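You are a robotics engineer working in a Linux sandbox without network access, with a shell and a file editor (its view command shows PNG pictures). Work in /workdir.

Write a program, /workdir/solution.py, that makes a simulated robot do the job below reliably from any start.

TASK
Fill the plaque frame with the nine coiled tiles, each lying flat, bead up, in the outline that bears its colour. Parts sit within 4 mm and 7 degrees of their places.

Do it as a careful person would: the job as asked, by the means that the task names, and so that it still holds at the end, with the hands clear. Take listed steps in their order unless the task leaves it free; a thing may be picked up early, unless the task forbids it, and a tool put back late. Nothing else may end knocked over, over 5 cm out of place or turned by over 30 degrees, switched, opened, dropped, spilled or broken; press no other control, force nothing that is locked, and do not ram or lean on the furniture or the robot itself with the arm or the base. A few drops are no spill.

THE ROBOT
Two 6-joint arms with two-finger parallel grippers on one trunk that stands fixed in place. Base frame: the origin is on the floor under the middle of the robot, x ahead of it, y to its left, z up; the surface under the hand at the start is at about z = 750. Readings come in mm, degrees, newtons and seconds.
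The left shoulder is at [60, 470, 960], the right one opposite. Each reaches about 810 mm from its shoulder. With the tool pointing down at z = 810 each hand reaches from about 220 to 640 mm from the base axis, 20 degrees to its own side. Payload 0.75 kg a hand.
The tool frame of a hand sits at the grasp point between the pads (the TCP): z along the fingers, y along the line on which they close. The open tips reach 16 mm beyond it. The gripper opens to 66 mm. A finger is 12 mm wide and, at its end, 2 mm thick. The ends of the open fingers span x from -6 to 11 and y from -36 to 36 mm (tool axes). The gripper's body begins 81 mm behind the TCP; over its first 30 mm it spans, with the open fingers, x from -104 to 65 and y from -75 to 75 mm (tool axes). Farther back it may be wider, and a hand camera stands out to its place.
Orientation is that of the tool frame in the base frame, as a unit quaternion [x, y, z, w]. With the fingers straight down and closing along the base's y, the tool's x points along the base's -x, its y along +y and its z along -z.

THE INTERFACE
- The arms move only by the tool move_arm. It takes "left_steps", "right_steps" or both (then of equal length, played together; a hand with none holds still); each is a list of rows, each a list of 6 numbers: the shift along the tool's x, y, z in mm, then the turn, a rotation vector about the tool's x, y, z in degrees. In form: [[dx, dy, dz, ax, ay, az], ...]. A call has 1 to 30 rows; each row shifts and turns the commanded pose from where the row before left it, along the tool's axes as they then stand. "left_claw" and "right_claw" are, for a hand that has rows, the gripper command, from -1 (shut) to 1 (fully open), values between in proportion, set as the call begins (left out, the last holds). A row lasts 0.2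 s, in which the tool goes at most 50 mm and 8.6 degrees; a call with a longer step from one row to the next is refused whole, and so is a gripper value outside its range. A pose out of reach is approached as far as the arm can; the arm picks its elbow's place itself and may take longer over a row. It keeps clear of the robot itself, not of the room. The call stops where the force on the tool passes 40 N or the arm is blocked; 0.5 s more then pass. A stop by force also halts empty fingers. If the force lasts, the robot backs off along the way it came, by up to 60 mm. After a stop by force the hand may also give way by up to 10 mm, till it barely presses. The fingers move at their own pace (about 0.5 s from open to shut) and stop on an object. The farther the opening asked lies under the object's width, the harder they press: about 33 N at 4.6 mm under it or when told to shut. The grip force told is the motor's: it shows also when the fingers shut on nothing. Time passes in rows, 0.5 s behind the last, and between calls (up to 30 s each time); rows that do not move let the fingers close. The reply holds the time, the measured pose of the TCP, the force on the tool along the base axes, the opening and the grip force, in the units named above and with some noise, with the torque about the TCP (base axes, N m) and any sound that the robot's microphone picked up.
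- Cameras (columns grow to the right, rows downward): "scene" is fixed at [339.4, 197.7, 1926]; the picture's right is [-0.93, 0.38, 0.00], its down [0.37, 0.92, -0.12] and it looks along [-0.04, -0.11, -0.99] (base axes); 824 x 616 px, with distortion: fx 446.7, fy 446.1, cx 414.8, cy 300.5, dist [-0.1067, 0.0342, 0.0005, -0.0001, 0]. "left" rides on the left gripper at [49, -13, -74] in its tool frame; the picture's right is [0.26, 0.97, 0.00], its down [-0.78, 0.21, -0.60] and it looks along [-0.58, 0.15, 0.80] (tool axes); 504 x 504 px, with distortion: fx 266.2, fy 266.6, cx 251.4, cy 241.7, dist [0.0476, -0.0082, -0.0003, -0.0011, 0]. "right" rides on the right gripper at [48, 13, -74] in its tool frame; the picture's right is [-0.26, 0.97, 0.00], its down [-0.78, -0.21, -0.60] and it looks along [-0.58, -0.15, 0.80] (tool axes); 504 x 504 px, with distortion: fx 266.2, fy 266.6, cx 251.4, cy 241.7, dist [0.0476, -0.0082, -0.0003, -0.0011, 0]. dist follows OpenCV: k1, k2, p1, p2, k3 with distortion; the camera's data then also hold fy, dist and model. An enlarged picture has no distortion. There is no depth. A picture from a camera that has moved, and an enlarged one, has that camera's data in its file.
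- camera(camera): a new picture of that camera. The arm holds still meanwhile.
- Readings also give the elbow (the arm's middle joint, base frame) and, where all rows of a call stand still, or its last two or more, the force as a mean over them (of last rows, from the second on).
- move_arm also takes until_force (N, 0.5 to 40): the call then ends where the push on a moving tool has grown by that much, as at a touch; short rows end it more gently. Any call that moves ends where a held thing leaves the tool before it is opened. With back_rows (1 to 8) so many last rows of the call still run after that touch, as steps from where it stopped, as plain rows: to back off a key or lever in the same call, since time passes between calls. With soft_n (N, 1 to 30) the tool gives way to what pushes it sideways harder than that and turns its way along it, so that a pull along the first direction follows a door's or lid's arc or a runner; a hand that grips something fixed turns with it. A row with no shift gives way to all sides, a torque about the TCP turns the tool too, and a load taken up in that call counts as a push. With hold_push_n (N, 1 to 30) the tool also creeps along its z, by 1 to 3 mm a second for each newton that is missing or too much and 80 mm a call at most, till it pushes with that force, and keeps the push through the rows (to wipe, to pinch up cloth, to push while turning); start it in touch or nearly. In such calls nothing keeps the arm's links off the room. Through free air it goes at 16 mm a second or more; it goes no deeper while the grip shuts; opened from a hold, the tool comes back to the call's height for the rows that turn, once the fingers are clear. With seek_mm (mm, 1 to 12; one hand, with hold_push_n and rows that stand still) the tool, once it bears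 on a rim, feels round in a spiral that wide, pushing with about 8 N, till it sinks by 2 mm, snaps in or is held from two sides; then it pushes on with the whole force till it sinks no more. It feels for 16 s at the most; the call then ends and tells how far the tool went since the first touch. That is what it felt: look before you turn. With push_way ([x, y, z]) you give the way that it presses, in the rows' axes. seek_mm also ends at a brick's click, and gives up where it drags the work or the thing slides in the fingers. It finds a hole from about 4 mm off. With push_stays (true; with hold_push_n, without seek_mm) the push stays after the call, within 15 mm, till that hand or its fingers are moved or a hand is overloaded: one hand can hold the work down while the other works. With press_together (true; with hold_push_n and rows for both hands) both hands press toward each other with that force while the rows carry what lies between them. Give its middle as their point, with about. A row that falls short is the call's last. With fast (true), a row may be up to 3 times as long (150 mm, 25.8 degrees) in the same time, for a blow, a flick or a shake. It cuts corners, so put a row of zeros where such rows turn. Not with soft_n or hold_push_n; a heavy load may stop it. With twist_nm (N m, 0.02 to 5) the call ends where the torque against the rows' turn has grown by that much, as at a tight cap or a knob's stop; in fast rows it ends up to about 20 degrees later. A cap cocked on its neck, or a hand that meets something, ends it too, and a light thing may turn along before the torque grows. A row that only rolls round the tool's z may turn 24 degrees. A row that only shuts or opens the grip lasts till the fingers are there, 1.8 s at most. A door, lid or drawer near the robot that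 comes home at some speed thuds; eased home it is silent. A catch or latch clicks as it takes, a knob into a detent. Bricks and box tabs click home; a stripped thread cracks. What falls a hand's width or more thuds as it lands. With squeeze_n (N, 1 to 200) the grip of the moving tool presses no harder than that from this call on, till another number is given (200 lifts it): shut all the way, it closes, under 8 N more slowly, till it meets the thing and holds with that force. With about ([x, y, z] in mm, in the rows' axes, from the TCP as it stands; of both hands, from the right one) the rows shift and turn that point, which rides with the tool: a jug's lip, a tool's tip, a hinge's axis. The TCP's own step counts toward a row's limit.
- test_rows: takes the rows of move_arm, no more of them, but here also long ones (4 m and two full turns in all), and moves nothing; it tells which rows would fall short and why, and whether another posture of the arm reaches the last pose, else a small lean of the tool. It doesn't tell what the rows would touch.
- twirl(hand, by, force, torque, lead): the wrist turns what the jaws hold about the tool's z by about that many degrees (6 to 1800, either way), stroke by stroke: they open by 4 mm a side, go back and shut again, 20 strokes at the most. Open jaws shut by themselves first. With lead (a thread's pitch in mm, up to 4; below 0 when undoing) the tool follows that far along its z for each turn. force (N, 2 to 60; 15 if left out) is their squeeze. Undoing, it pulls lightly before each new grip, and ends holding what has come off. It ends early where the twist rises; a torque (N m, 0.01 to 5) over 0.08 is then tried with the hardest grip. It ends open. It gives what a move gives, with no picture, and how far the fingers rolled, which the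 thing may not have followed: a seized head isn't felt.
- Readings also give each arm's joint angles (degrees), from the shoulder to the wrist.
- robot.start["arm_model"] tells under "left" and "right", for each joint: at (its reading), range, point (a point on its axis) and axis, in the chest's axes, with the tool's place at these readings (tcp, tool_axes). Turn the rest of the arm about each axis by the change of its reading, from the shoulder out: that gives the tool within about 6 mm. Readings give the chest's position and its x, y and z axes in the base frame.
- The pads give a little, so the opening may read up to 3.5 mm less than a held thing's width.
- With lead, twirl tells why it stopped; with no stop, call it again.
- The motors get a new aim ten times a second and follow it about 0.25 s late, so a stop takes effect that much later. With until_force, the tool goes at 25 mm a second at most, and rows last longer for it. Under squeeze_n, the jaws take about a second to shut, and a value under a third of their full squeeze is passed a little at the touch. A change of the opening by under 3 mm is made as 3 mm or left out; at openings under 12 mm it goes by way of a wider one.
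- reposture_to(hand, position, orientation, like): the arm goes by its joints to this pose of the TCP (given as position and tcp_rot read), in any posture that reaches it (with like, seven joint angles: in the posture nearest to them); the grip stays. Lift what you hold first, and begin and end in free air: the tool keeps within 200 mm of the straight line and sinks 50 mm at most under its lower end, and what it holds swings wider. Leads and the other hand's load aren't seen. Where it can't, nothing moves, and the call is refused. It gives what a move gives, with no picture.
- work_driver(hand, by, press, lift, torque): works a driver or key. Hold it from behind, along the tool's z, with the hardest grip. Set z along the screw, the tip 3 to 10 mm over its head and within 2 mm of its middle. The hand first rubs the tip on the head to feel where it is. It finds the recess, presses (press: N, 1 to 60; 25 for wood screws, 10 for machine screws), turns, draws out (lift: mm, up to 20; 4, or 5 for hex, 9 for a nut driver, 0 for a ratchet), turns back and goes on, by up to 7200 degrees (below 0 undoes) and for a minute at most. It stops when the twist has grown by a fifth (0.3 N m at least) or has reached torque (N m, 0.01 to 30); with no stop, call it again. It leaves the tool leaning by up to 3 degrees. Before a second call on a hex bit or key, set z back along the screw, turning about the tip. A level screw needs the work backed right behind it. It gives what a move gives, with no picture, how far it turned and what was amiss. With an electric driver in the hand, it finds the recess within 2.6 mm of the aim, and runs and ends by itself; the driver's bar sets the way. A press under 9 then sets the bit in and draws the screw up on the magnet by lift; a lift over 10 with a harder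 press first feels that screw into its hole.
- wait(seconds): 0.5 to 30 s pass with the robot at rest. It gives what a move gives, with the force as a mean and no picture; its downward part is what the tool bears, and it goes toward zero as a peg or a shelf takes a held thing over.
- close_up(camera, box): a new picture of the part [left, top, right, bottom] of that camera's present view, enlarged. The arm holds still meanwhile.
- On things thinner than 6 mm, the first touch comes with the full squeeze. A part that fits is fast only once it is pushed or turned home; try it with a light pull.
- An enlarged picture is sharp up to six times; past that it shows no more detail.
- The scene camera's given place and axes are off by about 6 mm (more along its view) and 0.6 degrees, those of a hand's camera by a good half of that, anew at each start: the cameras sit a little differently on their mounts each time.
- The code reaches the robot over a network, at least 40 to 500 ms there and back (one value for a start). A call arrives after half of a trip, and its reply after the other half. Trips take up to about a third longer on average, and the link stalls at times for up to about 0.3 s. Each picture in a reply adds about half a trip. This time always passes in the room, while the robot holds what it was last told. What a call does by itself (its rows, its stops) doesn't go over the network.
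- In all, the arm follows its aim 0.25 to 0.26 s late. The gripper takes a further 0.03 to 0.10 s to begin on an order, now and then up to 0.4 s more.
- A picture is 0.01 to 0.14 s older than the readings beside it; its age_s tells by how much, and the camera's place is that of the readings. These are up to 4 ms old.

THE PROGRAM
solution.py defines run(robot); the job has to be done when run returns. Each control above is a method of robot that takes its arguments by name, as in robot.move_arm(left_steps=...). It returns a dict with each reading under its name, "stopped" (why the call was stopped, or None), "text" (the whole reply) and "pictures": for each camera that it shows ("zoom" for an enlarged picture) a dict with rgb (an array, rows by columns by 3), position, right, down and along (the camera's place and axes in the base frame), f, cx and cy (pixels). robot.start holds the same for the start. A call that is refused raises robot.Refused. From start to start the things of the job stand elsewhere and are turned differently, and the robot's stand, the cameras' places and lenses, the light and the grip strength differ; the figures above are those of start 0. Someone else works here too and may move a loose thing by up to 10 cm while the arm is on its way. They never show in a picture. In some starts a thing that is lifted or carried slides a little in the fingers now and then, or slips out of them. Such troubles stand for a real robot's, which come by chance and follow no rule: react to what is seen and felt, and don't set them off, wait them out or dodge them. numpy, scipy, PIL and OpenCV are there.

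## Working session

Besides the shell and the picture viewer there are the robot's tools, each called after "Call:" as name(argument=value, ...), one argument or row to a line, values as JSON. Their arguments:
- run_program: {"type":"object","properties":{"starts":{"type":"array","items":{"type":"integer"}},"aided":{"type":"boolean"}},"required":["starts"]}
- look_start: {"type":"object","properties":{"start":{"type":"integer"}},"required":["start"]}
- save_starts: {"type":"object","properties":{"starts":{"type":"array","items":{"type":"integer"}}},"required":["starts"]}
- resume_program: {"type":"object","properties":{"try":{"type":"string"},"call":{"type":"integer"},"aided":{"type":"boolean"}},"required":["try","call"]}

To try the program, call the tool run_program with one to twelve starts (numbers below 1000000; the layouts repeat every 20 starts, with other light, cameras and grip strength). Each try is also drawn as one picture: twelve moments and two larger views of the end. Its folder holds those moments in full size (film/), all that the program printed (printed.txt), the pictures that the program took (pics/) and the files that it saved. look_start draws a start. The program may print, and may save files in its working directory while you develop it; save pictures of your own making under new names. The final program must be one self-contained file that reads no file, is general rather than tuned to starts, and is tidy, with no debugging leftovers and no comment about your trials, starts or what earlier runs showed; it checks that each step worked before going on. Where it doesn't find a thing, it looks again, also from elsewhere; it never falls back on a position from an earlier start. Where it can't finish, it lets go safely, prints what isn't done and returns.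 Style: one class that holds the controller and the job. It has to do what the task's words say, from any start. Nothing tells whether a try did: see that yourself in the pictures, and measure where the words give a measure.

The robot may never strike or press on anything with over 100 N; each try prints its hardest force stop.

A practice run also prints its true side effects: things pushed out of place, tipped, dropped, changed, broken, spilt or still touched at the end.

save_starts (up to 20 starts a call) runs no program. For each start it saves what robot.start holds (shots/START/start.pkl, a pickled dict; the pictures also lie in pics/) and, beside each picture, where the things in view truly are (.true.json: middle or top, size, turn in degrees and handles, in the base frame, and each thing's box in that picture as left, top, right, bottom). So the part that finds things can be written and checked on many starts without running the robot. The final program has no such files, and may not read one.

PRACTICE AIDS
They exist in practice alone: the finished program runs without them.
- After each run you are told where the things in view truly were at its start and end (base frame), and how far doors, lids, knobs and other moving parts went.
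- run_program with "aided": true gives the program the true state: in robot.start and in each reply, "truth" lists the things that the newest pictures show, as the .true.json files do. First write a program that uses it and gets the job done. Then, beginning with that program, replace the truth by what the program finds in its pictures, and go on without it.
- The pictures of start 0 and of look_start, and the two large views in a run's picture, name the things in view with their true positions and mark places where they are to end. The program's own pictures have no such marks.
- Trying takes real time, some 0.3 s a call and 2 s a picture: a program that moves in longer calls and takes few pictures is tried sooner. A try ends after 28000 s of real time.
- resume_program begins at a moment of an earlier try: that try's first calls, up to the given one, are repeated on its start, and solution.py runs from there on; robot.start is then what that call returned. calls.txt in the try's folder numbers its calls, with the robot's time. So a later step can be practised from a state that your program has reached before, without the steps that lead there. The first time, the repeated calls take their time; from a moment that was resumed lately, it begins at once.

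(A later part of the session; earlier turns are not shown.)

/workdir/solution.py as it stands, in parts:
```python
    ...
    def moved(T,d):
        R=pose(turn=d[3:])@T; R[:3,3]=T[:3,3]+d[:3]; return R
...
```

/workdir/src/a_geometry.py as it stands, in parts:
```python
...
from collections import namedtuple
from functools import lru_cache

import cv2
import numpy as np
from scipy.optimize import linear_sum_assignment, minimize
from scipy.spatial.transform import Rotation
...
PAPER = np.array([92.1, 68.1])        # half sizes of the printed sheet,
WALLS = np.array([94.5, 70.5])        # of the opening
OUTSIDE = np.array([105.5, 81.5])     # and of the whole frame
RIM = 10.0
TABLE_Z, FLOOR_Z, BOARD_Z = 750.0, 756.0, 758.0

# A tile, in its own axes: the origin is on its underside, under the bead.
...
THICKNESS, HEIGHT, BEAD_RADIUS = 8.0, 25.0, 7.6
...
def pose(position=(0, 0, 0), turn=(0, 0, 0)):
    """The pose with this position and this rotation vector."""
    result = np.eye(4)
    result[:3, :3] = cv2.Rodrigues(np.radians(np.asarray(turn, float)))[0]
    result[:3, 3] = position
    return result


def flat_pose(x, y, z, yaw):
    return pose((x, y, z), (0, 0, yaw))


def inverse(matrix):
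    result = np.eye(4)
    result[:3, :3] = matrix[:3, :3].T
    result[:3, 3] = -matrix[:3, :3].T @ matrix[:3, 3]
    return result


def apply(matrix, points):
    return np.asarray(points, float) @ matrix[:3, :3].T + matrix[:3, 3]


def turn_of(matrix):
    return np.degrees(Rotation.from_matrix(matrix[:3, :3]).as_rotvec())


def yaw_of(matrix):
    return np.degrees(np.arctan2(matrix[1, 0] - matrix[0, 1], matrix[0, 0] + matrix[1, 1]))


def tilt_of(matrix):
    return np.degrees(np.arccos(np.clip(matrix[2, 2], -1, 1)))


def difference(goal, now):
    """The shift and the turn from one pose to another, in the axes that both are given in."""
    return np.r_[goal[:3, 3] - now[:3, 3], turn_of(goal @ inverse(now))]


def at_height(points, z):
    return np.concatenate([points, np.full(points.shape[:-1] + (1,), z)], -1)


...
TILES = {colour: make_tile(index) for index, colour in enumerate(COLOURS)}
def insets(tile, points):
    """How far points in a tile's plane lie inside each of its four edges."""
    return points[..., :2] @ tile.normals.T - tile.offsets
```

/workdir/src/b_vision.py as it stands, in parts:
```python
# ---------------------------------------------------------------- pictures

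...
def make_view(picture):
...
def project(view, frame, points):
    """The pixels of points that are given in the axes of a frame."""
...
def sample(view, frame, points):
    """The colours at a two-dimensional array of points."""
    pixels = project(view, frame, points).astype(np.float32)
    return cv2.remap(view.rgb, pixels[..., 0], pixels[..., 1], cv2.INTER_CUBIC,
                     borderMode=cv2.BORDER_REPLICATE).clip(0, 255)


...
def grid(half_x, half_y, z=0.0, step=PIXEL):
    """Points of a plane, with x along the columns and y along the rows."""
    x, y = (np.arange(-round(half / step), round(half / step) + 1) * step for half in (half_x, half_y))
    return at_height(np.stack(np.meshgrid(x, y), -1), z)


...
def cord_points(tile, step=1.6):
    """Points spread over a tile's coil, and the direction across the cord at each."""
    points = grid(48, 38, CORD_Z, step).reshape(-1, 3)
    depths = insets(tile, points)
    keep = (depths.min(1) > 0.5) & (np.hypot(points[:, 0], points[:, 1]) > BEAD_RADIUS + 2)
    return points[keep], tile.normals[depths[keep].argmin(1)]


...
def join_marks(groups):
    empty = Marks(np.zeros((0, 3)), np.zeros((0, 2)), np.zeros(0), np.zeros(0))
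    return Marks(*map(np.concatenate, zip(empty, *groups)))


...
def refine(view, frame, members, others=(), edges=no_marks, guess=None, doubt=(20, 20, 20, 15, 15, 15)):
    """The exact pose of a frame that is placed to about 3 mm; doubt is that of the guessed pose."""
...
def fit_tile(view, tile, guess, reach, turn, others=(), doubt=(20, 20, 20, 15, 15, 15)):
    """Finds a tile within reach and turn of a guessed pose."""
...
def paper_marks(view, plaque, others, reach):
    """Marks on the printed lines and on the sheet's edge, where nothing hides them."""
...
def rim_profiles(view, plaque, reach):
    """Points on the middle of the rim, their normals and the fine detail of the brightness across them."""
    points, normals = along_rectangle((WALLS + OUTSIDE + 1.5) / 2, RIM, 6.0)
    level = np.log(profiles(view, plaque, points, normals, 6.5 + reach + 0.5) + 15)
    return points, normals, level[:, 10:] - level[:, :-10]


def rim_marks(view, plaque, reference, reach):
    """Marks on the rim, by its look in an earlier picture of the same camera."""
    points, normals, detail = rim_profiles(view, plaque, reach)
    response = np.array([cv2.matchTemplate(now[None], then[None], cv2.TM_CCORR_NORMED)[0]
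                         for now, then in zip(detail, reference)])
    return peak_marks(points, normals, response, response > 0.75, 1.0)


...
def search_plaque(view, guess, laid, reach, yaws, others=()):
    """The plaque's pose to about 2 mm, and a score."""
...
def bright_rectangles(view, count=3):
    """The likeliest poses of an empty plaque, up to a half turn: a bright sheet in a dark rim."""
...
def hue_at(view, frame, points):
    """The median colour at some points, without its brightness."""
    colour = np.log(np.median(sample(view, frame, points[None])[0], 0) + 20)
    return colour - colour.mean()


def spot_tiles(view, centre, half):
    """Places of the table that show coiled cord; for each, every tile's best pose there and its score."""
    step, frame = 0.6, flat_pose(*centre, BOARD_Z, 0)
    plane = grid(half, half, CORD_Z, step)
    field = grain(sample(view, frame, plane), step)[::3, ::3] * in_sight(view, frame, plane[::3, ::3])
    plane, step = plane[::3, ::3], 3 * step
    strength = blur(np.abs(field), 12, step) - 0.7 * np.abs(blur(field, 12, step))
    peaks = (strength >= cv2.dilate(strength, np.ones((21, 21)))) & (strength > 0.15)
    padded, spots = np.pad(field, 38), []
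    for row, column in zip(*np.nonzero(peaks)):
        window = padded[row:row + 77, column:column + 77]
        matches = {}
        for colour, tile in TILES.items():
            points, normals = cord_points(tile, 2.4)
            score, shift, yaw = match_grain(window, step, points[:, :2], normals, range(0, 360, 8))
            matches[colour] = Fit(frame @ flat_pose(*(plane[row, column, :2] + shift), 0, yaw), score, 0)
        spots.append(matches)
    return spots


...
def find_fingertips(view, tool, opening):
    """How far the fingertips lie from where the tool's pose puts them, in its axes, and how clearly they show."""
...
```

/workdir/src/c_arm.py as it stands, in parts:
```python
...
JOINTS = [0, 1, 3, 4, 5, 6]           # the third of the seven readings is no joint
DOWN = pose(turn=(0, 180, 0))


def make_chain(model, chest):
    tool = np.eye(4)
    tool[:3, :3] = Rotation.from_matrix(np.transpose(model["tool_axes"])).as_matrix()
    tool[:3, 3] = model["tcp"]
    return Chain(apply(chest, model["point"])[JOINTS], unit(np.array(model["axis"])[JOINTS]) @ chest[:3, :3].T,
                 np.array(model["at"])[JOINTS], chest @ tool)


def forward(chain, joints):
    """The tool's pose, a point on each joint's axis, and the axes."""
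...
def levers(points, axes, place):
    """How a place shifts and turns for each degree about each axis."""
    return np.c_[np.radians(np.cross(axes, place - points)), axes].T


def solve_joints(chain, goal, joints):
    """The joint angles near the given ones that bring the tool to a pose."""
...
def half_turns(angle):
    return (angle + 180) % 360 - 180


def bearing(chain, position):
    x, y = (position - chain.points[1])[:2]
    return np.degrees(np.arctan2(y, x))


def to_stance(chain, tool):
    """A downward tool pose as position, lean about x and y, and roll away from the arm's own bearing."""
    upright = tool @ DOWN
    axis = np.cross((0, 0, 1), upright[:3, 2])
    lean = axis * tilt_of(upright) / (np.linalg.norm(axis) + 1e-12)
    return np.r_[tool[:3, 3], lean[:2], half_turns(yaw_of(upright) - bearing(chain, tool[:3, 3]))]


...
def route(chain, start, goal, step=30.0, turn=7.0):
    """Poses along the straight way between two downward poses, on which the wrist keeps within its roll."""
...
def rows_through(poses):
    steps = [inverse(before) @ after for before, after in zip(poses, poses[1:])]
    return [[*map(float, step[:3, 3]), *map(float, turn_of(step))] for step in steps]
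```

```bash
cd /workdir; python3 - <<'EOF'
s=open('src/a_geometry.py').read()
s=s.replace("from functools import lru_cache\n","from functools import lru_cache\nfrom types import SimpleNamespace\n")
s=s.replace("from scipy.optimize import linear_sum_assignment, minimize","from scipy.optimize import minimize")
s=s.replace('''def at_height(points, z):''','''def moved(matrix, change):
    """A pose after a shift and a turn about its own origin, both in the axes that it is given in."""
    result = pose(turn=change[3:]) @ matrix
    result[:3, 3] = matrix[:3, 3] + change[:3]
    return result


def raised(matrix, height):
    return pose((0, 0, height)) @ matrix


def distance(first, second):
    """How far apart two poses lie, seen from above."""
    return np.linalg.norm(first[:2, 3] - second[:2, 3])


def levelled(matrix, z):
    return flat_pose(*matrix[:2, 3], z, yaw_of(matrix))


def at_height(points, z):''')
s=s.rstrip('\n')+'''


def outline(tile, place):
    return apply(place, at_height(tile.corners, 0.0))


def gap(tile, place, other, other_place):
    """The width of the gap between two tiles; it is below zero where they overlap."""
    relative = inverse(place) @ other_place
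    return max((-insets(tile, outline(other, relative))).min(0).max(),
               (-insets(other, outline(tile, inverse(relative)))).min(0).max())


def home_of(tile, spread=0.0):
    """A tile's place in the plaque, moved toward the nearest walls by spread."""
    return flat_pose(*(tile.home + spread * np.sign(tile.home) * (np.abs(tile.home) > 20)), 0, 0)


def roomiest_seat(tile, laid):
    """The pose in the plaque that leaves a tile most room beside those laid, the walls and those to come."""
    def crowding(change):
        place = home_of(tile, SPREAD) @ flat_pose(*change[:2], 0, change[2])
        gaps = list((WALLS - np.abs(outline(tile, place)[:, :2]).max(0)) + 0.65)
        gaps += [gap(tile, place, other, laid.get(other.colour, home_of(other, SPREAD))) + 0.3 * (other.colour not in laid)
                 for other in TILES.values() if other is not tile]
        return 0.5 * np.logaddexp.reduce(-2 * np.array(gaps)) + 0.05 * change @ change

    change = minimize(crowding, np.zeros(3), method="Nelder-Mead",
                      options={"initial_simplex": 0.6 * np.eye(4, 3), "xatol": 0.03, "fatol": 0.01}).x
    return home_of(tile, SPREAD) @ flat_pose(*change[:2], 0, change[2])

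'''
s=s.replace('RIM = 10.0\n','RIM = 10.0\nSPREAD = 0.9                          # the outer tiles lie so far outward, to leave room for the inner ones\n')
open('src/a_geometry.py','w').write(s)

s=open('src/c_arm.py').read()
s=s.rstrip('\n')+'''


def make_arm(name, start):
    """What is known about one arm. Its errors are six joint offsets, a shift of its foot and a bend of its hand."""
    chest = pose(start["chest position"])
    chest[:3, :3] = Rotation.from_matrix(np.transpose(start["chest axes"])).as_matrix()
    chain = make_chain(start["arm_model"][name], chest)
    mount = inverse(read_pose(start, name)) @ make_view(start["pictures"][name]).camera
    return SimpleNamespace(name=name, side=np.sign(chain.points[0, 1]), chain=chain, mount=mount, eye=mount,
                           errors=np.zeros(12), covariance=np.diag(ERROR_SIZES ** 2), joints=chain.angles,
                           tool=chain.tool, command=chain.tool, opening=FULL_OPENING, held=None)


def read_pose(reply, name):
    tool = pose(reply[f"{name}_position"])
    tool[:3, :3] = Rotation.from_quat(reply[f"{name}_tcp_rot"]).as_matrix()
    return tool


def true_tool(arm):
    """Where the fingers are, as far as the arm's errors are known."""
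    return pose(arm.errors[6:9]) @ forward(arm.chain, arm.joints + arm.errors[:6])[0] @ pose(turn=arm.errors[9:])


def as_read(arm, goal):
    """What the arm's pose reads when the fingers are at the goal."""
    goal = pose(-arm.errors[6:9]) @ goal @ pose(turn=-arm.errors[9:])
    seed = np.array([-bearing(arm.chain, goal[:3, 3]), 30, 80, 0, 70, to_stance(arm.chain, goal)[5]])
    return forward(arm.chain, solve_joints(arm.chain, goal, seed) - arm.errors[:6])[0]


def learn_errors(arm, seen, known, doubt):
    """Corrects the arm's errors by a known thing that its camera sees; gives where it is seen then."""
    tool, (_, points, axes) = arm.tool, forward(arm.chain, arm.joints + arm.errors[:6])
    jacobian = np.c_[levers(points, axes, seen[:3, 3]), np.eye(6, 3), levers(tool[:3, 3], tool[:3, :3].T, seen[:3, 3])]
    miss, covariance = difference(known, seen), arm.covariance + np.diag((0.05 * ERROR_SIZES) ** 2)
    trust = np.linalg.inv(jacobian @ covariance @ jacobian.T + np.diag(np.square(doubt)))
    if miss @ trust @ miss < 30:
        gain = covariance @ jacobian.T @ trust
        arm.errors, arm.covariance = arm.errors + gain @ miss, covariance - gain @ jacobian @ covariance
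        arm.tool = true_tool(arm)
    return arm.tool @ inverse(tool) @ seen


# ---------------------------------------------------------------- ways to hold a tile

GRIP_POINT = np.array([2.3, 0.0, 10.3])       # where the bead's middle lies between the pads
BODY = np.array([(-104, 35, -81), (-104, -35, -81), (68, 35, -70), (68, -35, -70),
                 (25, 75, -81), (25, -75, -81), (-40, 75, -81), (-40, -75, -81)])
LEANS = np.repeat([0, 8, -8, 15, -15, 22, -22, 29, -29], 36)
GRASPS = np.array([flat_pose(0, 0, (THICKNESS + HEIGHT) / 2, 10 * index) @ pose(turn=(0, lean, 0)) @ DOWN
                   @ pose(-GRIP_POINT) for index, lean in enumerate(LEANS)])
HOPELESS = 60.0


def strain(arm, tools):
    """How awkward each of these tool poses is for an arm."""
    shoulder = arm.chain.points[1] + arm.errors[6:9]
    wrists = tools[:, :3, 3] - np.linalg.norm(arm.chain.tool[:3, 3] - arm.chain.points[4]) * tools[:, :3, 2] - shoulder
    stretch = np.linalg.norm(wrists + (0, 0, 50), axis=1)
    yaws = np.arctan2(-tools[:, 1, 0] - tools[:, 0, 1], tools[:, 1, 1] - tools[:, 0, 0])
    roll = np.abs(half_turns(np.degrees(yaws - np.arctan2(wrists[:, 1], wrists[:, 0]))))
    body = tools[:, None, 0, :3] @ BODY.T
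    nearest, farthest = tools[:, 0, 3] + body.min((1, 2)), tools[:, 0, 3] + body.max((1, 2))
    return ((np.maximum(stretch - 535, 0) / 20) ** 2 + HOPELESS * (stretch > 578)
            + (np.maximum(roll - 135, 0) / 15) ** 2 + HOPELESS * (roll > 160)
            + (np.maximum(184 - nearest, 0) / 5) ** 2
            + np.maximum(body.max((1, 2)) - 70, 0) / 8 * np.clip((farthest - 380) / 60, 0, 1)
            + (np.degrees(np.arccos(-np.clip(tools[:, 2, 2], -1, 1))) / 13) ** 2)


def blindness(tile):
    """For each grasp, how little of the plaque the hand's camera sees while the tile is set in."""
    marks = grid(*PAPER, 0.0, 8.0).reshape(-1, 3) - (*tile.home, 0)
    ahead, aside = GRASPS[:, :3, 0] @ marks.T, GRASPS[:, :3, 1] @ marks.T
    seen = (ahead > 5) & (ahead < 70) & (np.abs(aside) < 95) & (insets(tile, marks).min(1) < -5)
    return (np.maximum(90 - seen.sum(1), 0) / 30) ** 2


def clear_spots(view, plaque, places):
    """Places where the table or a board is bare and even, and the middle of the robot's reach is near."""
    step, centre = 4.0, flat_pose(340, 0, BOARD_Z, 0)
    plane = grid(200, 240, 0.0, step)
    image = cv2.medianBlur(np.log(sample(view, centre, plane) + 20).astype(np.float32), 3)
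    edges = cv2.morphologyEx(image, cv2.MORPH_GRADIENT, np.ones((3, 3))).max(-1)
    roughness = cv2.dilate(edges, cv2.getStructuringElement(cv2.MORPH_ELLIPSE, (19, 19)))[12:-12:3, 15:-15:3]
    points = apply(centre, plane[12:-12:3, 15:-15:3])
    free = (np.abs(apply(inverse(plaque), points)[..., :2]) > OUTSIDE + 48).any(-1) & (points[..., 0] > 245)
    for place in places:
        free &= np.linalg.norm(points[..., :2] - place[:2, 3], axis=-1) > 92
    return points[free], np.minimum(roughness[free] / 0.12, 4) ** 2

'''
s=s.replace('DOWN = pose(turn=(0, 180, 0))\n','DOWN = pose(turn=(0, 180, 0))\nFULL_OPENING = 66.0\nERROR_SIZES = np.array([1.0, 1.5, 1.5, 2.5, 2.5, 2.5, 10, 10, 5, 1.0, 1.0, 0.3])\n')
open('src/c_arm.py','w').write(s)
EOF
cat > src/d_job.py <<'EOF'

# ---------------------------------------------------------------- the job

ORDER = ("pink", "green", "beige", "brown", "white", "purple", "yellow", "blue", "red")
TRAVEL_Z = 868.0
WIDE = 38.0                           # the opening with which the fingers pass the bead
LOOSE = (20, 20, 6, 8, 8, 15)         # doubts about a pose: that of a tile on the table,
FLAT = (20, 20, 0.2, 0.1, 0.1, 15)    # and that of a thing known to lie flat
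GOOD_FIT = 0.62


class Setback(Exception):
    """A step has failed, and the robot has to look again."""


class PlaqueFiller:
    """Finds the plaque and the tiles, and sets the tiles in one by one under the hand cameras' eyes."""

    def __init__(self, robot):
        self.robot = robot
        self.arms = [make_arm(name, robot.start) for name in ("left", "right")]
        self.scene = make_view(robot.start["pictures"]["scene"])
        self.scene_shift = np.eye(4)
        self.plaque = self.rim_look = self.dot_hues = None
        self.places = {}              # the tiles whose poses are known
        self.laid = {}                # those of them that lie in their outlines, in the plaque's axes
        self.note(robot.start)

    def run(self):
        for arm in self.arms:
            self.find_fingers(arm, self.robot.start["pictures"][arm.name])
            self.synchronize(arm)
        setbacks = dict.fromkeys(ORDER, 0)
        self.survey()
        for _ in range(60):
            todo = [colour for colour in self.unfinished() if colour in self.places and setbacks[colour] < 8]
            if self.plaque is None or not todo:
                break
            setbacks[todo[0]] += 1
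            try:
                self.bring(todo[0])
            except Setback as setback:
                print(f"The {todo[0]} tile: {setback}.")
                self.recover()
            self.check()
        self.park()
        left_over = self.unfinished()
        print(f"Not in place: {', '.join(left_over)}." if left_over else "All nine tiles lie in their outlines.")

    # ------------------------------------------------------------ moving

    def note(self, reply):
        for arm in self.arms:
            angles = np.array(reply[f"{arm.name}_joint angles"])[JOINTS]
            arm.joints = solve_joints(arm.chain, read_pose(reply, arm.name), angles)
            arm.tool, arm.opening = true_tool(arm), reply[f"{arm.name}_grip_width"]

    def follow(self, arm, poses, opening=None):
        """Commands the arm through poses in the terms of its readings."""
        grip = {} if opening is None else {f"{arm.name}_claw": 2 * opening / FULL_OPENING - 1}
        for first in range(0, len(poses), 30):
            part = poses[first:first + 30]
            reply = self.robot.move_arm(**{f"{arm.name}_steps": rows_through([arm.command, *part])}, **grip)
            self.note(reply)
            arm.command = part[-1]
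            if reply["stopped"] or "short" in reply["text"]:
                arm.command = read_pose(reply, arm.name)
                raise Setback(f"the arm was stopped ({reply['stopped']})")
        if arm.held and arm.opening < 6:
            raise Setback("it slipped out of the fingers")

    def synchronize(self, arm):
        """Gives the arm a known commanded pose, since the rows only tell changes of it."""
        goal = raised(forward(arm.chain, arm.joints)[0], 10)
        try:
            self.note(self.robot.reposture_to(
                hand=arm.name, position=goal[:3, 3].tolist(), like=np.insert(arm.joints, 2, 0).tolist(),
                orientation=Rotation.from_matrix(goal[:3, :3]).as_quat().tolist()))
            arm.command = goal
        except self.robot.Refused:
            pass

    def go(self, arm, *goals, opening=None):
        poses = [arm.command]
        for goal in goals:
            poses += route(arm.chain, poses[-1], as_read(arm, goal))
        self.follow(arm, poses[1:], opening)

    def shift(self, arm, change):
        self.follow(arm, route(arm.chain, arm.command, moved(arm.command, change)))

    def grip(self, arm, opening):
        self.follow(arm, [arm.command] * 3, opening)

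    def lift(self, arm, height):
        """Rises straight: the first row takes up the friction of the joints that turn back."""
        reach = np.linalg.norm((arm.tool[:3, 3] - arm.chain.points[1])[:2])
        joints = solve_joints(arm.chain, arm.command, arm.joints) - (0, reach / 260, 0.6, 0, -0.5, 0)
        start = forward(arm.chain, joints)[0]
        self.follow(arm, [start, *route(arm.chain, start, raised(start, height), step=12)])

    def slanted(self, arm, goal, height):
        """A pose above the goal from which all joints keep turning one way, so that their friction stays the same."""
        way = flat_pose(0, 0, 0, bearing(arm.chain, goal[:3, 3]))
        return pose(apply(way, height * np.array([0.1, 0.25, 1.0]))) @ goal

    def travel(self, arm, goal, height, opening=None):
        """Goes over everything on the boards to a height above the goal."""
        over = self.slanted(arm, goal, max(TRAVEL_Z - goal[2, 3], height + 25))
        self.go(arm, over, self.slanted(arm, goal, height + 4), opening=opening)

    def steer(self, arm, goal, height, turn=False):
        """One step down the slant that makes up for where the arm has got to."""
        change = difference(self.slanted(arm, goal, height), arm.tool)
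        if not turn or np.linalg.norm(change[3:]) < 0.45:
            change[3:] = 0
        self.shift(arm, change)

    def touch_down(self, arm, goal, beyond):
        """Lowers the held tile until it is borne, and takes the press off it again."""
        change = difference(raised(goal, -beyond), arm.tool) * (1, 1, 1, 0, 0, 0)
        self.follow(arm, [moved(arm.command, change * share) for share in (0.3, 0.6, 0.85, 1)])
        self.shift(arm, np.array([0, 0, np.clip(arm.tool[2, 3] - goal[2, 3] + beyond, 0, 12), 0, 0, 0]))

    def rest(self, arm):
        self.go(arm, flat_pose(330, 520 * arm.side, 900, 0) @ DOWN)

    def park(self):
        for arm in self.arms:
            if abs(arm.tool[1, 3]) < 700 or arm.tool[2, 3] < 1000:
                self.go(arm, flat_pose(360, 470 * arm.side, 1050, 0) @ DOWN,
                        flat_pose(110, 765 * arm.side, 1050, 80 * arm.side) @ DOWN)

    def recover(self):
        for arm in self.arms:
            if arm.held and arm.opening > 6:
                self.put_aside(arm)
            if arm.held:
                self.places.pop(arm.held[0], None)
                arm.held = None
            if arm.tool[2, 3] < TRAVEL_Z - 25:
                self.grip(arm, WIDE)
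                self.lift(arm, TRAVEL_Z - arm.tool[2, 3])
            if arm.tool[2, 3] < 1000:
                self.synchronize(arm)
                self.rest(arm)

    # ------------------------------------------------------------ the scene camera

    def scene_view(self, picture):
        view = make_view(picture)
        return view._replace(camera=self.scene_shift @ view.camera)

    def overview(self):
        self.scene = self.scene_view(self.robot.camera(camera="scene")["pictures"]["scene"])
        return self.scene

    def zoom(self, centre, radius):
        """An enlarged picture of the table around the origin of a pose."""
        size = np.array(self.scene.rgb.shape[1::-1])
        ring = project(self.scene, pose(centre[:3, 3]), [(radius, 0, 0), (0, radius, 0), (-radius, 0, 0), (0, -radius, 0)])
        half = size * np.clip(np.linalg.norm(ring - ring.mean(0), axis=1).max() / size[1], 1 / 12, 1 / 2)
        middle = np.clip(ring.mean(0), half, size - half)
        box = np.r_[middle - half, middle + half].round().astype(int).tolist()
        return self.scene_view(self.robot.close_up(camera="scene", box=box)["pictures"]["zoom"])

    def survey(self):
        """Looks for whatever is not found yet, with the arms out of the way."""
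        self.park()
        if self.plaque is None:
            self.find_plaque()
        for radius in (190, 135):
            if self.plaque is not None and len(self.places) < len(TILES):
                self.find_tiles(radius)

    def find_plaque(self):
        for guess in bright_rectangles(self.overview(), 5):
            view = self.zoom(guess, 150)
            yaws = [half + yaw for half in (0, 180) for yaw in range(-10, 11, 2)]
            place = search_plaque(view, guess, [], 30, yaws)[0]
            for _ in range(2):
                fit = refine(view, place, [], edges=lambda frame, reach: paper_marks(view, frame, [], reach),
                             doubt=(20, 20, 15, 0.2, 0.2, 15))
                place = fit.pose
            if fit.score > GOOD_FIT:
                self.scene_shift = pose((0, 0, FLOOR_Z - place[2, 3]))
                self.plaque = levelled(place, FLOOR_Z)
                self.rim_look = rim_profiles(view, place, 0)[2]
                dots = grid(3, 3, 0.0, 1.0).reshape(-1, 3)
                self.dot_hues = {colour: hue_at(view, place @ home_of(tile), dots) for colour, tile in TILES.items()}
                return

    def find_tiles(self, radius):
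        """Goes over the table in enlarged pictures, outward from the plaque, until all tiles are found."""
        spacing = 1.25 * radius
        lattice = [flat_pose(x, y, BOARD_Z, 0) for x in np.arange(170 + spacing / 2, 640, spacing)
                   for y in np.arange(-540 + spacing / 2, 860, spacing)]
        for centre in sorted(lattice, key=lambda place: abs(place[0, 3] - self.plaque[0, 3]) + distance(place, self.plaque) / 4):
            if len(self.places) == len(TILES):
                return
            view = self.zoom(centre, radius)
            for matches in spot_tiles(view, centre[:2, 3], radius, self.places.values()):
                self.identify(view, matches)

    def identify(self, view, matches):
        """Takes a patch of cord for the missing tile whose shape and colour it has, if there is one."""
        found = []
        likeliest = sorted((colour for colour in TILES if colour not in self.places), key=lambda c: -matches[c].score)
        for colour in likeliest[:3]:
            tile, match = TILES[colour], matches[colour]
            for half in (0, 180) if match.score > 0.3 else ():
                fit = fit_tile(view, tile, match.pose @ flat_pose(0, 0, 0, half), 8, 8, doubt=LOOSE)
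                hue = hue_at(view, fit.pose, cord_points(tile)[0])
                found.append((fit.score - 0.15 * np.linalg.norm(hue - self.dot_hues[colour]), colour, fit))
        if found:
            _, colour, fit = max(found, key=lambda item: item[0])
            if fit.score > 0.5 and fit.support > 80 and all(distance(fit.pose, other) > 20 for other in self.places.values()):
                self.places[colour] = fit.pose

    def check(self):
        """Measures the plaque and the tiles in it from above, and looks for whatever is lost."""
        if not self.inspect():
            self.park()
            self.inspect()
        if len(self.places) < len(TILES):
            self.survey()

    def inspect(self):
        guess, laid = self.plaque, [(TILES[colour], local) for colour, local in self.laid.items()]
        for reach in (12, 120):
            if reach > 12:
                guess = search_plaque(self.zoom(guess, 220), guess, laid, reach, range(-40, 41, 3))[0]
            view = self.zoom(guess, 135)
            place = search_plaque(view, guess, laid, 12, range(-4, 5))[0]

            def edges(frame, width):
                cover = [(tile, frame @ local) for tile, local in laid]
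                return join_marks([paper_marks(view, frame, cover, width), rim_marks(view, frame, self.rim_look, width)])

            fit = refine(view, place, [], edges=edges, doubt=FLAT)
            if fit.score > 0.4:
                break
        else:
            return False
        self.plaque, complete = levelled(fit.pose, FLOOR_Z), True
        for tile, local in laid:
            found = fit_tile(view, tile, self.plaque @ local, 5, 4, doubt=FLAT)
            self.places[tile.colour], self.laid[tile.colour] = found.pose, levelled(inverse(self.plaque) @ found.pose, 0)
            if found.score < 0.5:
                self.forget(tile.colour)
                complete = False
        return complete

    def forget(self, colour):
        self.places.pop(colour, None)
        self.laid.pop(colour, None)

    def unfinished(self):
        def in_place(colour):
            miss = difference(self.laid[colour], home_of(TILES[colour]))
            return np.hypot(*miss[:2]) < 3.3 and abs(miss[5]) < 5
        return [colour for colour in ORDER if colour not in self.laid or not in_place(colour)]

    # ------------------------------------------------------------ the hand cameras

    def find_fingers(self, arm, picture):
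        """Learns where the camera sits on the hand from where it sees the fingertips."""
        view = make_view(picture)
        shift, score = find_fingertips(view, view.camera @ inverse(arm.mount), arm.opening)
        if score > 0.45:
            arm.eye = pose(-shift) @ arm.mount

    def look(self, arm):
        view = make_view(self.robot.camera(camera=arm.name)["pictures"][arm.name])
        arm.joints = solve_joints(arm.chain, view.camera @ inverse(arm.mount), arm.joints)
        arm.tool = true_tool(arm)
        return view._replace(camera=arm.tool @ arm.eye, hand=(inverse(arm.eye), arm.opening))

    def see_tile(self, arm, colour):
        """The pose of a tile that lies under the open hand."""
        known = self.places[colour]
        fit = fit_tile(self.look(arm), TILES[colour], known, 40, 12)
        if fit.score < GOOD_FIT or fit.support < 40:
            self.forget(colour)
            raise Setback("it is not where it was")
        return learn_errors(arm, fit.pose, known, (3, 3, 5, 1.5, 1.5, 1.2) if tilt_of(known) < 4 else (4, 4, 8, 8, 8, 2))

    def see_held(self, arm, view):
        """Brings up to date how the tile sits in the fingers."""
        colour, local = arm.held
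        fit = fit_tile(view, TILES[colour], arm.tool @ local, 5, 8, doubt=(2, 2, 2, 5, 5, 10))
        if fit.score < GOOD_FIT:
            raise Setback("it does not sit in the fingers as it should")
        arm.held = colour, inverse(arm.tool) @ fit.pose

    def see_plaque(self, arm, view, guess, reach):
        """The plaque's pose, by its printed lines and the tiles in it."""
        held = [(TILES[arm.held[0]], arm.tool @ arm.held[1])] if arm.held else []
        laid = [(TILES[colour], local) for colour, local in self.laid.items()]

        def edges(frame, width):
            return paper_marks(view, frame, held + [(tile, frame @ local) for tile, local in laid], width)

        place = search_plaque(view, guess, laid, reach, range(-6, 7, 2), held)[0] if reach else guess
        fit = refine(view, place, laid, held, edges, guess, (20, 20, 6, 3, 3, 10) if reach else (1, 1, 1, 0.5, 0.5, 0.5))
        if fit.score < 0.5 or fit.support < 15:
            raise Setback("the plaque is not where it was")
        return fit.pose

    # ------------------------------------------------------------ planning

    def reachable(self, arm, tools):
        poses = [arm.command]
        for tool in tools:
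            over = raised(tool, TRAVEL_Z - tool[2, 3])
            for goal in (over, tool, over):
                poses += route(arm.chain, poses[-1], as_read(arm, goal), step=300, turn=70)
        return "short" not in self.robot.test_rows(**{f"{arm.name}_steps": rows_through(poses[:31])})["text"]

    def options(self, colour):
        """Ways to move a tile on, the best first, as (cost, arm, grasp, spot); with no spot it goes to its outline."""
        tile = TILES[colour]
        takes = [strain(arm, self.places[colour] @ GRASPS) for arm in self.arms]
        seats = [strain(arm, self.plaque @ home_of(tile) @ GRASPS) + blindness(tile) for arm in self.arms]
        options = [(cost, arm, grasp, None) for arm, take, seat in zip(self.arms, takes, seats)
                   for cost, grasp in zip(take + seat, GRASPS)]
        if min(option[0] for option in options) > 12:
            for spot, roughness in self.relay_spots(colour):
                stops = [strain(arm, spot @ GRASPS) for arm in self.arms]
                onward = min((stop + seat).min() for stop, seat in zip(stops, seats))
                for arm, take, stop in zip(self.arms, takes, stops):
                    best = (take + stop).argmin()
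                    options.append((take[best] + stop[best] + onward + roughness + 10, arm, GRASPS[best], spot))
        return sorted((option for option in options if option[0] < HOPELESS), key=lambda option: option[0])

    def relay_spots(self, colour):
        others = [place for other, place in self.places.items() if other != colour]
        points, roughness = clear_spots(self.overview(), self.plaque, others)
        stretch = np.max([np.linalg.norm((points - arm.chain.points[1])[:, :2], axis=1) for arm in self.arms], 0)
        best = np.argsort(roughness + (np.maximum(stretch - 530, 0) / 22) ** 2)[:8]
        return [(flat_pose(*points[index], yaw), roughness[index]) for index in best for yaw in range(0, 360, 20)]

    def plan(self, colour):
        for _, arm, grasp, spot in self.options(colour)[:25]:
            goal = self.plaque @ home_of(TILES[colour]) if spot is None else spot
            if self.reachable(arm, [self.places[colour] @ grasp, goal @ grasp]):
                return arm, grasp, spot
        raise Setback("no hand can bring it to its outline")

    # ------------------------------------------------------------ handling tiles

    def bring(self, colour):
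        arm, grasp, spot = self.plan(colour)
        if arm.tool[2, 3] > 1000:
            self.go(arm, flat_pose(360, 470 * arm.side, 1000, 0) @ DOWN)
        self.pick(arm, colour, grasp)
        if spot is None:
            self.seat(arm, colour)
        else:
            self.set_down(arm, spot)
        self.rest(arm)

    def pick(self, arm, colour, grasp):
        place = self.places[colour]
        for _ in range(3):
            self.travel(arm, place @ grasp, 45, WIDE)
            place = self.see_tile(arm, colour)
            miss = difference(self.slanted(arm, place @ grasp, 45), arm.tool)
            if np.hypot(*miss[:2]) < 8 and np.linalg.norm(miss[3:]) < 5:
                break
        for height in (22, 9, 0):
            self.steer(arm, place @ grasp, height, turn=height > 10)
        local = inverse(arm.tool) @ place
        self.laid.pop(colour, None)
        self.grip(arm, 0)
        if not 9 < arm.opening < 19:
            self.forget(colour)
            raise Setback("the fingers did not close on its bead")
        local[1, 3] -= apply(local, (0, 0, (THICKNESS + HEIGHT) / 2))[1]
        arm.held = colour, local
        self.lift(arm, TRAVEL_Z - 12 - arm.tool[2, 3])

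    def seat(self, arm, colour):
        seat, plaque = roomiest_seat(TILES[colour], self.laid), self.plaque

        def goal():
            return raised(plaque @ seat @ inverse(arm.held[1]), RIM)

        self.travel(arm, goal(), 35)
        view = self.look(arm)
        self.see_held(arm, view)
        plaque = learn_errors(arm, self.see_plaque(arm, view, plaque, 35), self.plaque, (2, 2, 1.5, 0.5, 0.5, 0.7))
        for _ in range(5):
            self.steer(arm, goal(), 20, turn=True)
            self.steer(arm, goal(), 10)
            view = self.look(arm)
            self.see_held(arm, view)
            plaque = self.see_plaque(arm, view, plaque, 0)
            self.steer(arm, goal(), 5)
            self.steer(arm, goal(), 1.5)
            miss = difference(self.slanted(arm, goal(), 1.5), arm.tool)
            if np.hypot(*miss[:2]) < 1.0 and abs(miss[5]) < 1.0:
                self.touch_down(arm, raised(goal(), -RIM), 2.5)
                view = self.look(arm)
                self.see_held(arm, view)
                plaque = self.see_plaque(arm, view, plaque, 0)
                local = inverse(plaque) @ arm.tool @ arm.held[1]
                if outline(TILES[colour], local)[:, 2].max() < 4.5:
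                    self.let_go(arm, self.plaque @ levelled(local, 0))
                    self.laid[colour] = levelled(local, 0)
                    return
            self.lift(arm, goal()[2, 3] + 40 - arm.tool[2, 3])
            self.travel(arm, goal(), 35)
        raise Setback("it does not go in")

    def set_down(self, arm, spot):
        self.travel(arm, spot @ inverse(arm.held[1]), 35)
        self.see_held(arm, self.look(arm))
        goal = spot @ inverse(arm.held[1])
        for height in (15, 5):
            self.steer(arm, goal, height, turn=height > 10)
        self.touch_down(arm, goal, BOARD_Z - TABLE_Z + 2)
        colour = arm.held[0]
        self.let_go(arm, levelled(arm.tool @ arm.held[1], BOARD_Z))
        self.rest(arm)
        fit = fit_tile(self.zoom(spot, 0), TILES[colour], self.places[colour], 25, 12, doubt=LOOSE)
        self.places[colour] = fit.pose
        if fit.score < 0.5:
            self.forget(colour)

    def let_go(self, arm, place):
        self.places[arm.held[0]], arm.held = place, None
        self.grip(arm, WIDE)
        self.lift(arm, TRAVEL_Z - 12 - arm.tool[2, 3])

    def put_aside(self, arm):
        colour = arm.held[0]
        self.lift(arm, max(TRAVEL_Z - 12 - arm.tool[2, 3], 5))
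        self.synchronize(arm)
        self.set_down(arm, levelled(self.places[colour], BOARD_Z))


def run(robot):
    PlaqueFiller(robot).run()
EOF
python3 - <<'EOF'
s=open('/workdir/src/b_vision.py').read()
s=s.replace("def spot_tiles(view, centre, half):","def spot_tiles(view, centre, half, known):")
s=s.replace('''        window = padded[row:row + 77, column:column + 77]
''','''        if any(distance(frame @ pose(plane[row, column]), place) < 25 for place in known):
            continue
        window = padded[row:row + 77, column:column + 77]
''')
open('/workdir/src/b_vision.py','w').write(s)
EOF
cat > src/z_debug.py <<'EOF'

import pickle, time, traceback
np.set_printoptions(precision=2,suppress=True,linewidth=200)
LOGF=open('debug.txt','w'); REC=[]
def dbg(*a): print(*a,file=LOGF,flush=True)
def six(T): return np.r_[T[:3,3],turn_of(T@flat_pose(0,0,0,-yaw_of(T)))[:2],yaw_of(T)]
class Spy:
    def __init__(s,r): s.r=r; s.start=r.start; s.Refused=r.Refused; s.n=0; s.last=r.start
    def __getattr__(s,k):
        def f(**kw):
            s.n+=1; r=getattr(s.r,k)(**kw); s.last=r
            if k in('move_arm','reposture_to') and (r['stopped'] or not r['text'].startswith('clock') or 'sound' in r['text'] or 'hear' in r['text']): dbg('!!',s.n,k,r['stopped'],[l for l in r['text'].split('\n') if not l.startswith(('left_','right_','chest'))])
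            if k=='test_rows' and 'short' in r['text']: dbg('  test',r['text'][:150].replace('\n',' '))
            return r
        return f
def spy(name,show):
    f=globals()[name]
    def g(*a,**k):
        t=time.time(); r=f(*a,**k); show(a,k,r,time.time()-t); return r
    globals()[name]=g
def small(v): return (SPY.n,v.camera,v.lens,v.hand)
DEPTH=[0]
def _fit(a,k,r,t):
    dbg('  #%d fit_tile %s score %.2f sup %.0f'%(SPY.n,a[1].colour,r.score,r.support),six(r.pose),'moved',difference(r.pose,a[2])); REC.append(('tile',small(a[0]),a[1].colour,a[2],a[3:],k,tuple(r)))
spy('fit_tile',_fit)
def _ref(a,k,r,t):
    if len(a[2])!=1 or len(a)>4 or 'edges' in k:
        dbg('  #%d plaque score %.2f sup %.0f'%(SPY.n,r.score,r.support),six(r.pose),'moved',difference(r.pose,a[5] if len(a)>5 else a[1]))
        REC.append(('plaque',small(a[0]),[(t.colour,l) for t,l in a[2]],a[1],[(t.colour,l) for t,l in a[3]] if len(a)>3 else [],a[5:],tuple(r)))
spy('refine',_ref)
spy('search_plaque',lambda a,k,r,t: dbg('  search_plaque %.2f'%r[1],difference(r[0],a[1])))
spy('find_fingertips',lambda a,k,r,t: dbg('  tips',r))
spy('learn_errors',lambda a,k,r,t: (dbg('  learn',a[0].name,'miss',difference(a[2],a[1]),'->',difference(a[2],r),'E',a[0].errors.round(1)),REC.append(('learn',a[0].name,a[0].joints,inverse(a[0].tool@a[0].eye)@r,a[2],a[3],a[0].eye))))
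spy('roomiest_seat',lambda a,k,r,t: dbg('  seat',a[0].colour,difference(r,home_of(a[0]))[[0,1,5]]))
class Debug(PlaqueFiller):
    def plan(s,colour):
        r=PlaqueFiller.plan(s,colour); dbg('#%d PLAN'%SPY.n,colour,r[0].name,'take',to_stance(r[0].chain,s.places[colour]@r[1]).round(),'put',to_stance(r[0].chain,(s.plaque@home_of(TILES[colour]) if r[2] is None else r[2])@r[1]).round(),'relay' if r[2] is not None else ''); return r
    def steer(s,arm,goal,height,turn=False):
        PlaqueFiller.steer(s,arm,goal,height,turn); dbg('   steer',height,difference(arm.tool,s.slanted(arm,goal,height)))
    def touch_down(s,arm,goal,beyond):
        PlaqueFiller.touch_down(s,arm,goal,beyond); dbg('   touch',difference(arm.tool,goal),SPY.last[arm.name+'_contact_force'])
    def grip(s,arm,opening):
        T=arm.tool; PlaqueFiller.grip(s,arm,opening); dbg('   grip',opening,arm.opening,difference(arm.tool,T))
    def see_held(s,arm,view):
        PlaqueFiller.see_held(s,arm,view); dbg('   held bead',apply(arm.held[1],(0,0,16.5)))
    def check(s):
        PlaqueFiller.check(s); dbg('#%d LAID'%SPY.n,{c:difference(l,home_of(TILES[c]))[[0,1,5]].round(1).tolist() for c,l in s.laid.items()})
    def recover(s):
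        dbg('#%d SETBACK'%SPY.n,traceback.format_exc().strip().split('\n')[-1]); PlaqueFiller.recover(s)
def run(robot):
    global SPY
    SPY=Spy(robot); job=Debug(SPY); t=time.time()
    try: MAIN(job)
    finally:
        dbg('time',time.time()-t); pickle.dump(REC,open('rec.pkl','wb'))
def MAIN(job): job.run()
EOF
cat > build.sh <<'EOF'
#!/bin/bash
cd /workdir
if [ "$1" = final ]; then cat src/[a-y]_*.py > solution.py; else cat src/*.py $1 > solution.py; fi
python3 -m py_compile solution.py && wc -l solution.py
EOF
chmod +x build.sh; cat > exp2.py <<'EOF'
def MAIN(job):
    for arm in job.arms:
        job.find_fingers(arm, job.robot.start["pictures"][arm.name]); job.synchronize(arm)
    job.survey(); job.inspect()
    pickle.dump((job.plaque,job.places,job.scene_shift),open('survey.pkl','wb'))
    print(len(job.places),'tiles',job.robot.n,'calls')
EOF
./build.sh exp2.py
```

```text
1282 solution.py
```

Call:
run_program(
  starts=[0,11,13,16],
  aided=true,
)

```text
start 0: the program ran to its end; ended at 290 s after 43 calls; force stops 0; side effects: none; picture: runs/009_start0/film.png
truly, at the start (base frame, mm): plaque frame middle [351.0, 87.0, 758.0], turned -93.0 degrees; coiled tile middle [384.0, 549.0, 771.0], turned -123.0 degrees; coiled tile middle [249.0, -325.0, 770.0], turned 18.0 degrees; coiled tile middle [384.0, 263.0, 770.0], turned 76.0 degrees; coiled tile middle [424.0, -155.0, 770.0], turned -164.0 degrees; coiled tile middle [250.0, 484.0, 770.0], turned 160.0 degrees; coiled tile middle [435.0, -292.0, 768.0], turned -141.0 degrees; coiled tile middle [220.0, 258.0, 770.0], turned -153.0 degrees; coiled tile middle [278.0, -207.0, 770.0], turned -138.0 degrees; coiled tile middle [377.0, 384.0, 770.0], turned 91.0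 degrees; black ribbon middle [467.0, 101.0, 751.0], its own corners [[447.0, 311.0, 751.0], [447.0, -102.0, 751.0], [517.0, -177.0, 751.0], [488.0, 402.0, 751.0]], 100% lying open; loose twine end middle [523.0, -491.0, 752.0]; fully wound handle middle [535.0, -305.0, 754.0], turned -22.0 degrees; tile board middle [325.0, -208.0, 754.0], turned -90.0 degrees; bare cardboard frame middle [530.0, 75.0, 752.0], turned -95.0 degrees; bare cardboard frame middle [535.0, -55.0, 752.0], turned -82.0 degrees
truly, at the end (base frame, mm): plaque frame middle [351.0, 87.0, 758.0], turned -93.0 degrees; coiled tile middle [384.0, 549.0, 771.0], turned -123.0 degrees; coiled tile middle [249.0, -325.0, 770.0], turned 18.0 degrees; coiled tile middle [384.0, 263.0, 770.0], turned 76.0 degrees; coiled tile middle [424.0, -155.0, 770.0], turned -164.0 degrees; coiled tile middle [250.0, 484.0, 770.0], turned 160.0 degrees; coiled tile middle [435.0, -292.0, 768.0], turned -141.0 degrees; coiled tile middle [220.0, 258.0, 770.0], turned -153.0 degrees; coiled tile middle [278.0, -207.0, 770.0], turned -138.0 degrees; coiled tile middle [377.0, 384.0, 770.0], turned 91.0 degrees; lining cloth middle [-129.0, -1009.0, 766.0], its own corners [[-289.0, -1129.0, 766.0], [10.0, -1142.0, 767.0], [26.0, -898.0, 766.0], [-272.0, -886.0, 766.0]], 100% lying open
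8 tiles 43 calls

start 11: the program crashed; ended at 17 s after 10 calls; force stops 0; side effects: none; picture: runs/009_start11/film.png
truly, at the start (base frame, mm): plaque frame middle [345.0, 170.0, 758.0], turned -91.0 degrees; coiled tile middle [465.0, 647.0, 770.0], turned -67.0 degrees; coiled tile middle [270.0, -237.0, 770.0], turned 38.0 degrees; coiled tile middle [423.0, 382.0, 770.0], turned -102.0 degrees; coiled tile middle [411.0, -107.0, 770.0], turned 75.0 degrees; coiled tile middle [353.0, 601.0, 770.0], turned 8.0 degrees; coiled tile middle [412.0, -205.0, 770.0], turned -129.0 degrees; coiled tile middle [293.0, 457.0, 770.0], turned -121.0 degrees; coiled tile middle [293.0, -97.0, 770.0], turned -11.0 degrees; coiled tile middle [428.0, 480.0, 770.0], turned 92.0 degrees; tile board middle [364.0, -143.0, 754.0], turned -90.0 degrees; black ribbon middle [517.0, 202.0, 751.0], its own corners [[497.0, 412.0, 751.0], [497.0, -2.0, 751.0], [567.0, -77.0, 751.0], [538.0, 502.0, 751.0]], 100% lying open; bare cardboard frame middle [580.0, 175.0, 752.0], turned -95.0 degrees; bare cardboard frame middle [585.0, 45.0, 752.0], turned -82.0 degrees; fully wound handle middle [585.0, -205.0, 754.0], turned -22.0 degrees; loaded glue stick middle [675.0, 299.0, 883.0], slid to 0.0 (shut -28.0, open 72.0)
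truly, at the end (base frame, mm): plaque frame middle [345.0, 170.0, 758.0], turned -91.0 degrees; coiled tile middle [465.0, 647.0, 770.0], turned -67.0 degrees; coiled tile middle [270.0, -237.0, 770.0], turned 38.0 degrees; coiled tile middle [423.0, 382.0, 770.0], turned -102.0 degrees; coiled tile middle [411.0, -107.0, 770.0], turned 75.0 degrees; coiled tile middle [353.0, 601.0, 770.0], turned 8.0 degrees; coiled tile middle [412.0, -205.0, 770.0], turned -129.0 degrees; coiled tile middle [293.0, 457.0, 770.0], turned -121.0 degrees; coiled tile middle [293.0, -97.0, 770.0], turned -11.0 degrees; coiled tile middle [428.0, 480.0, 770.0], turned 92.0 degrees; lining cloth middle [-78.0, -909.0, 766.0], its own corners [[-238.0, -1029.0, 766.0], [60.0, -1042.0, 767.0], [77.0, -798.0, 766.0], [-222.0, -786.0, 766.0]], 100% lying open; bead jar middle [100.0, -1130.0, 813.0], turned -90.0 degrees; sewing desk lid middle [396.0, -961.0, 759.0], turned to -0.0 degrees (shut 0.0, open 100.0)
truly, parts that move: loaded glue stick slides from -28 (shut) to 72 (open) mm: 0 at the start, 0 to 0 on the way, 0 at the end; sewing desk lid turns from 0 (shut) to 100 (open) degrees: -0 at the start, -0 to -0 on the way, -0 at the end
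Traceback (most recent call last):
  File "solution.py", line 1273, in run
    try: MAIN(job)
         ~~~~^^^^^
  File "solution.py", line 1280, in MAIN
    job.survey(); job.inspect()
                  ~~~~~~~~~~~^^
  File "solution.py", line 1009, in inspect
    view = self.zoom(guess, 135)
  File "solution.py", line 937, in zoom
    ring = project(self.scene, pose(centre[:3, 3]), [(radius, 0, 0), (0, radius, 0), (-radius, 0, 0), (0, -radius, 0)])
                                    ~~~~~~^^^^^^^
TypeError: 'NoneType' object is not subscriptable

start 13: the program ran to its end; ended at 103 s after 11 calls; force stops 0; side effects: none; picture: runs/009_start13/film.png
truly, at the start (base frame, mm): plaque frame middle [312.0, 181.0, 758.0], turned -90.0 degrees; coiled tile middle [271.0, 637.0, 770.0], turned 11.0 degrees; coiled tile middle [239.0, -164.0, 770.0], turned 94.0 degrees; coiled tile middle [424.0, 361.0, 770.0], turned -58.0 degrees; coiled tile middle [376.0, 0.0, 770.0], turned -135.0 degrees; coiled tile middle [287.0, 543.0, 770.0], turned -103.0 degrees; coiled tile middle [366.0, -245.0, 770.0], turned 94.0 degrees; coiled tile middle [316.0, 392.0, 770.0], turned 3.0 degrees; coiled tile middle [266.0, 0.0, 770.0], turned -27.0 degrees; coiled tile middle [390.0, 508.0, 770.0], turned -90.0 degrees; tile board middle [307.0, -129.0, 754.0], turned -89.0 degrees; fully wound handle middle [535.0, -205.0, 754.0], turned -22.0 degrees; black ribbon middle [467.0, 202.0, 751.0], its own corners [[447.0, 412.0, 751.0], [447.0, -2.0, 751.0], [517.0, -77.0, 751.0], [488.0, 502.0, 751.0]], 100% lying open; bare cardboard frame middle [535.0, 45.0, 752.0], turned -82.0 degrees; bare cardboard frame middle [530.0, 175.0, 752.0], turned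 -95.0 degrees; loose twine end middle [523.0, -390.0, 752.0]
truly, at the end (base frame, mm): plaque frame middle [312.0, 181.0, 758.0], turned -90.0 degrees; coiled tile middle [271.0, 637.0, 770.0], turned 11.0 degrees; coiled tile middle [239.0, -164.0, 770.0], turned 94.0 degrees; coiled tile middle [424.0, 361.0, 770.0], turned -58.0 degrees; coiled tile middle [376.0, 0.0, 770.0], turned -135.0 degrees; coiled tile middle [287.0, 543.0, 770.0], turned -103.0 degrees; coiled tile middle [366.0, -245.0, 770.0], turned 94.0 degrees; coiled tile middle [316.0, 392.0, 770.0], turned 3.0 degrees; coiled tile middle [266.0, 0.0, 770.0], turned -27.0 degrees; coiled tile middle [390.0, 508.0, 770.0], turned -90.0 degrees; lining cloth middle [-128.0, -909.0, 766.0], its own corners [[-288.0, -1029.0, 766.0], [10.0, -1042.0, 767.0], [27.0, -798.0, 766.0], [-272.0, -786.0, 766.0]], 100% lying open; sewing desk lid middle [346.0, -961.0, 759.0], turned to -0.0 degrees (shut 0.0, open 100.0); bead jar middle [50.0, -1130.0, 813.0], turned -90.0 degrees
truly, parts that move: sewing desk lid turns from 0 (shut) to 100 (open) degrees: -0 at the start, -0 to -0 on the way, -0 at the end
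9 tiles 11 calls

start 16: the program ran to its end; ended at 90 s after 12 calls; force stops 0; side effects: none; picture: runs/009_start16/film.png
truly, at the start (base frame, mm): plaque frame middle [354.0, 234.0, 758.0], turned -85.0 degrees; coiled tile middle [376.0, 710.0, 768.0], turned 121.0 degrees; coiled tile middle [303.0, -104.0, 770.0], turned 11.0 degrees; coiled tile middle [395.0, 424.0, 770.0], turned -14.0 degrees; coiled tile middle [415.0, -15.0, 770.0], turned -36.0 degrees; coiled tile middle [277.0, 658.0, 770.0], turned -87.0 degrees; coiled tile middle [385.0, -188.0, 770.0], turned -98.0 degrees; coiled tile middle [250.0, 486.0, 770.0], turned -1.0 degrees; coiled tile middle [226.0, 0.0, 770.0], turned 167.0 degrees; coiled tile middle [414.0, 521.0, 770.0], turned 24.0 degrees; black ribbon middle [467.0, 252.0, 751.0], its own corners [[447.0, 462.0, 751.0], [447.0, 48.0, 751.0], [517.0, -27.0, 751.0], [488.0, 552.0, 751.0]], 100% lying open; tile board middle [327.0, -62.0, 754.0], turned -87.0 degrees; bare cardboard frame middle [530.0, 225.0, 752.0], turned -95.0 degrees; bare cardboard frame middle [535.0, 95.0, 752.0], turned -82.0 degrees; loaded glue stick middle [625.0, 349.0, 883.0], slid to 0.0 (shut -28.0, open 72.0); glue gun middle [640.0, 281.0, 827.0], turned -78.0 degrees
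truly, at the end (base frame, mm): plaque frame middle [354.0, 234.0, 758.0], turned -85.0 degrees; coiled tile middle [376.0, 710.0, 768.0], turned 121.0 degrees; coiled tile middle [303.0, -104.0, 770.0], turned 11.0 degrees; coiled tile middle [395.0, 424.0, 770.0], turned -14.0 degrees; coiled tile middle [415.0, -15.0, 770.0], turned -36.0 degrees; coiled tile middle [277.0, 658.0, 770.0], turned -87.0 degrees; coiled tile middle [385.0, -188.0, 770.0], turned -98.0 degrees; coiled tile middle [250.0, 486.0, 770.0], turned -1.0 degrees; coiled tile middle [226.0, 0.0, 770.0], turned 167.0 degrees; coiled tile middle [414.0, 521.0, 770.0], turned 24.0 degrees; lining cloth middle [-128.0, -859.0, 766.0], its own corners [[-288.0, -979.0, 766.0], [10.0, -992.0, 767.0], [27.0, -748.0, 766.0], [-272.0, -736.0, 766.0]], 100% lying open; sewing desk lid middle [346.0, -911.0, 759.0], turned to -0.0 degrees (shut 0.0, open 100.0); bead jar middle [50.0, -1080.0, 813.0], turned -90.0 degrees; tile board middle [325.0, 538.0, 754.0], turned -90.0 degrees
truly, parts that move: loaded glue stick slides from -28 (shut) to 72 (open) mm: 0 at the start, 0 to 0 on the way, 0 at the end; sewing desk lid turns from 0 (shut) to 100 (open) degrees: -0 at the start, -0 to -0 on the way, -0 at the end
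9 tiles 12 calls
```

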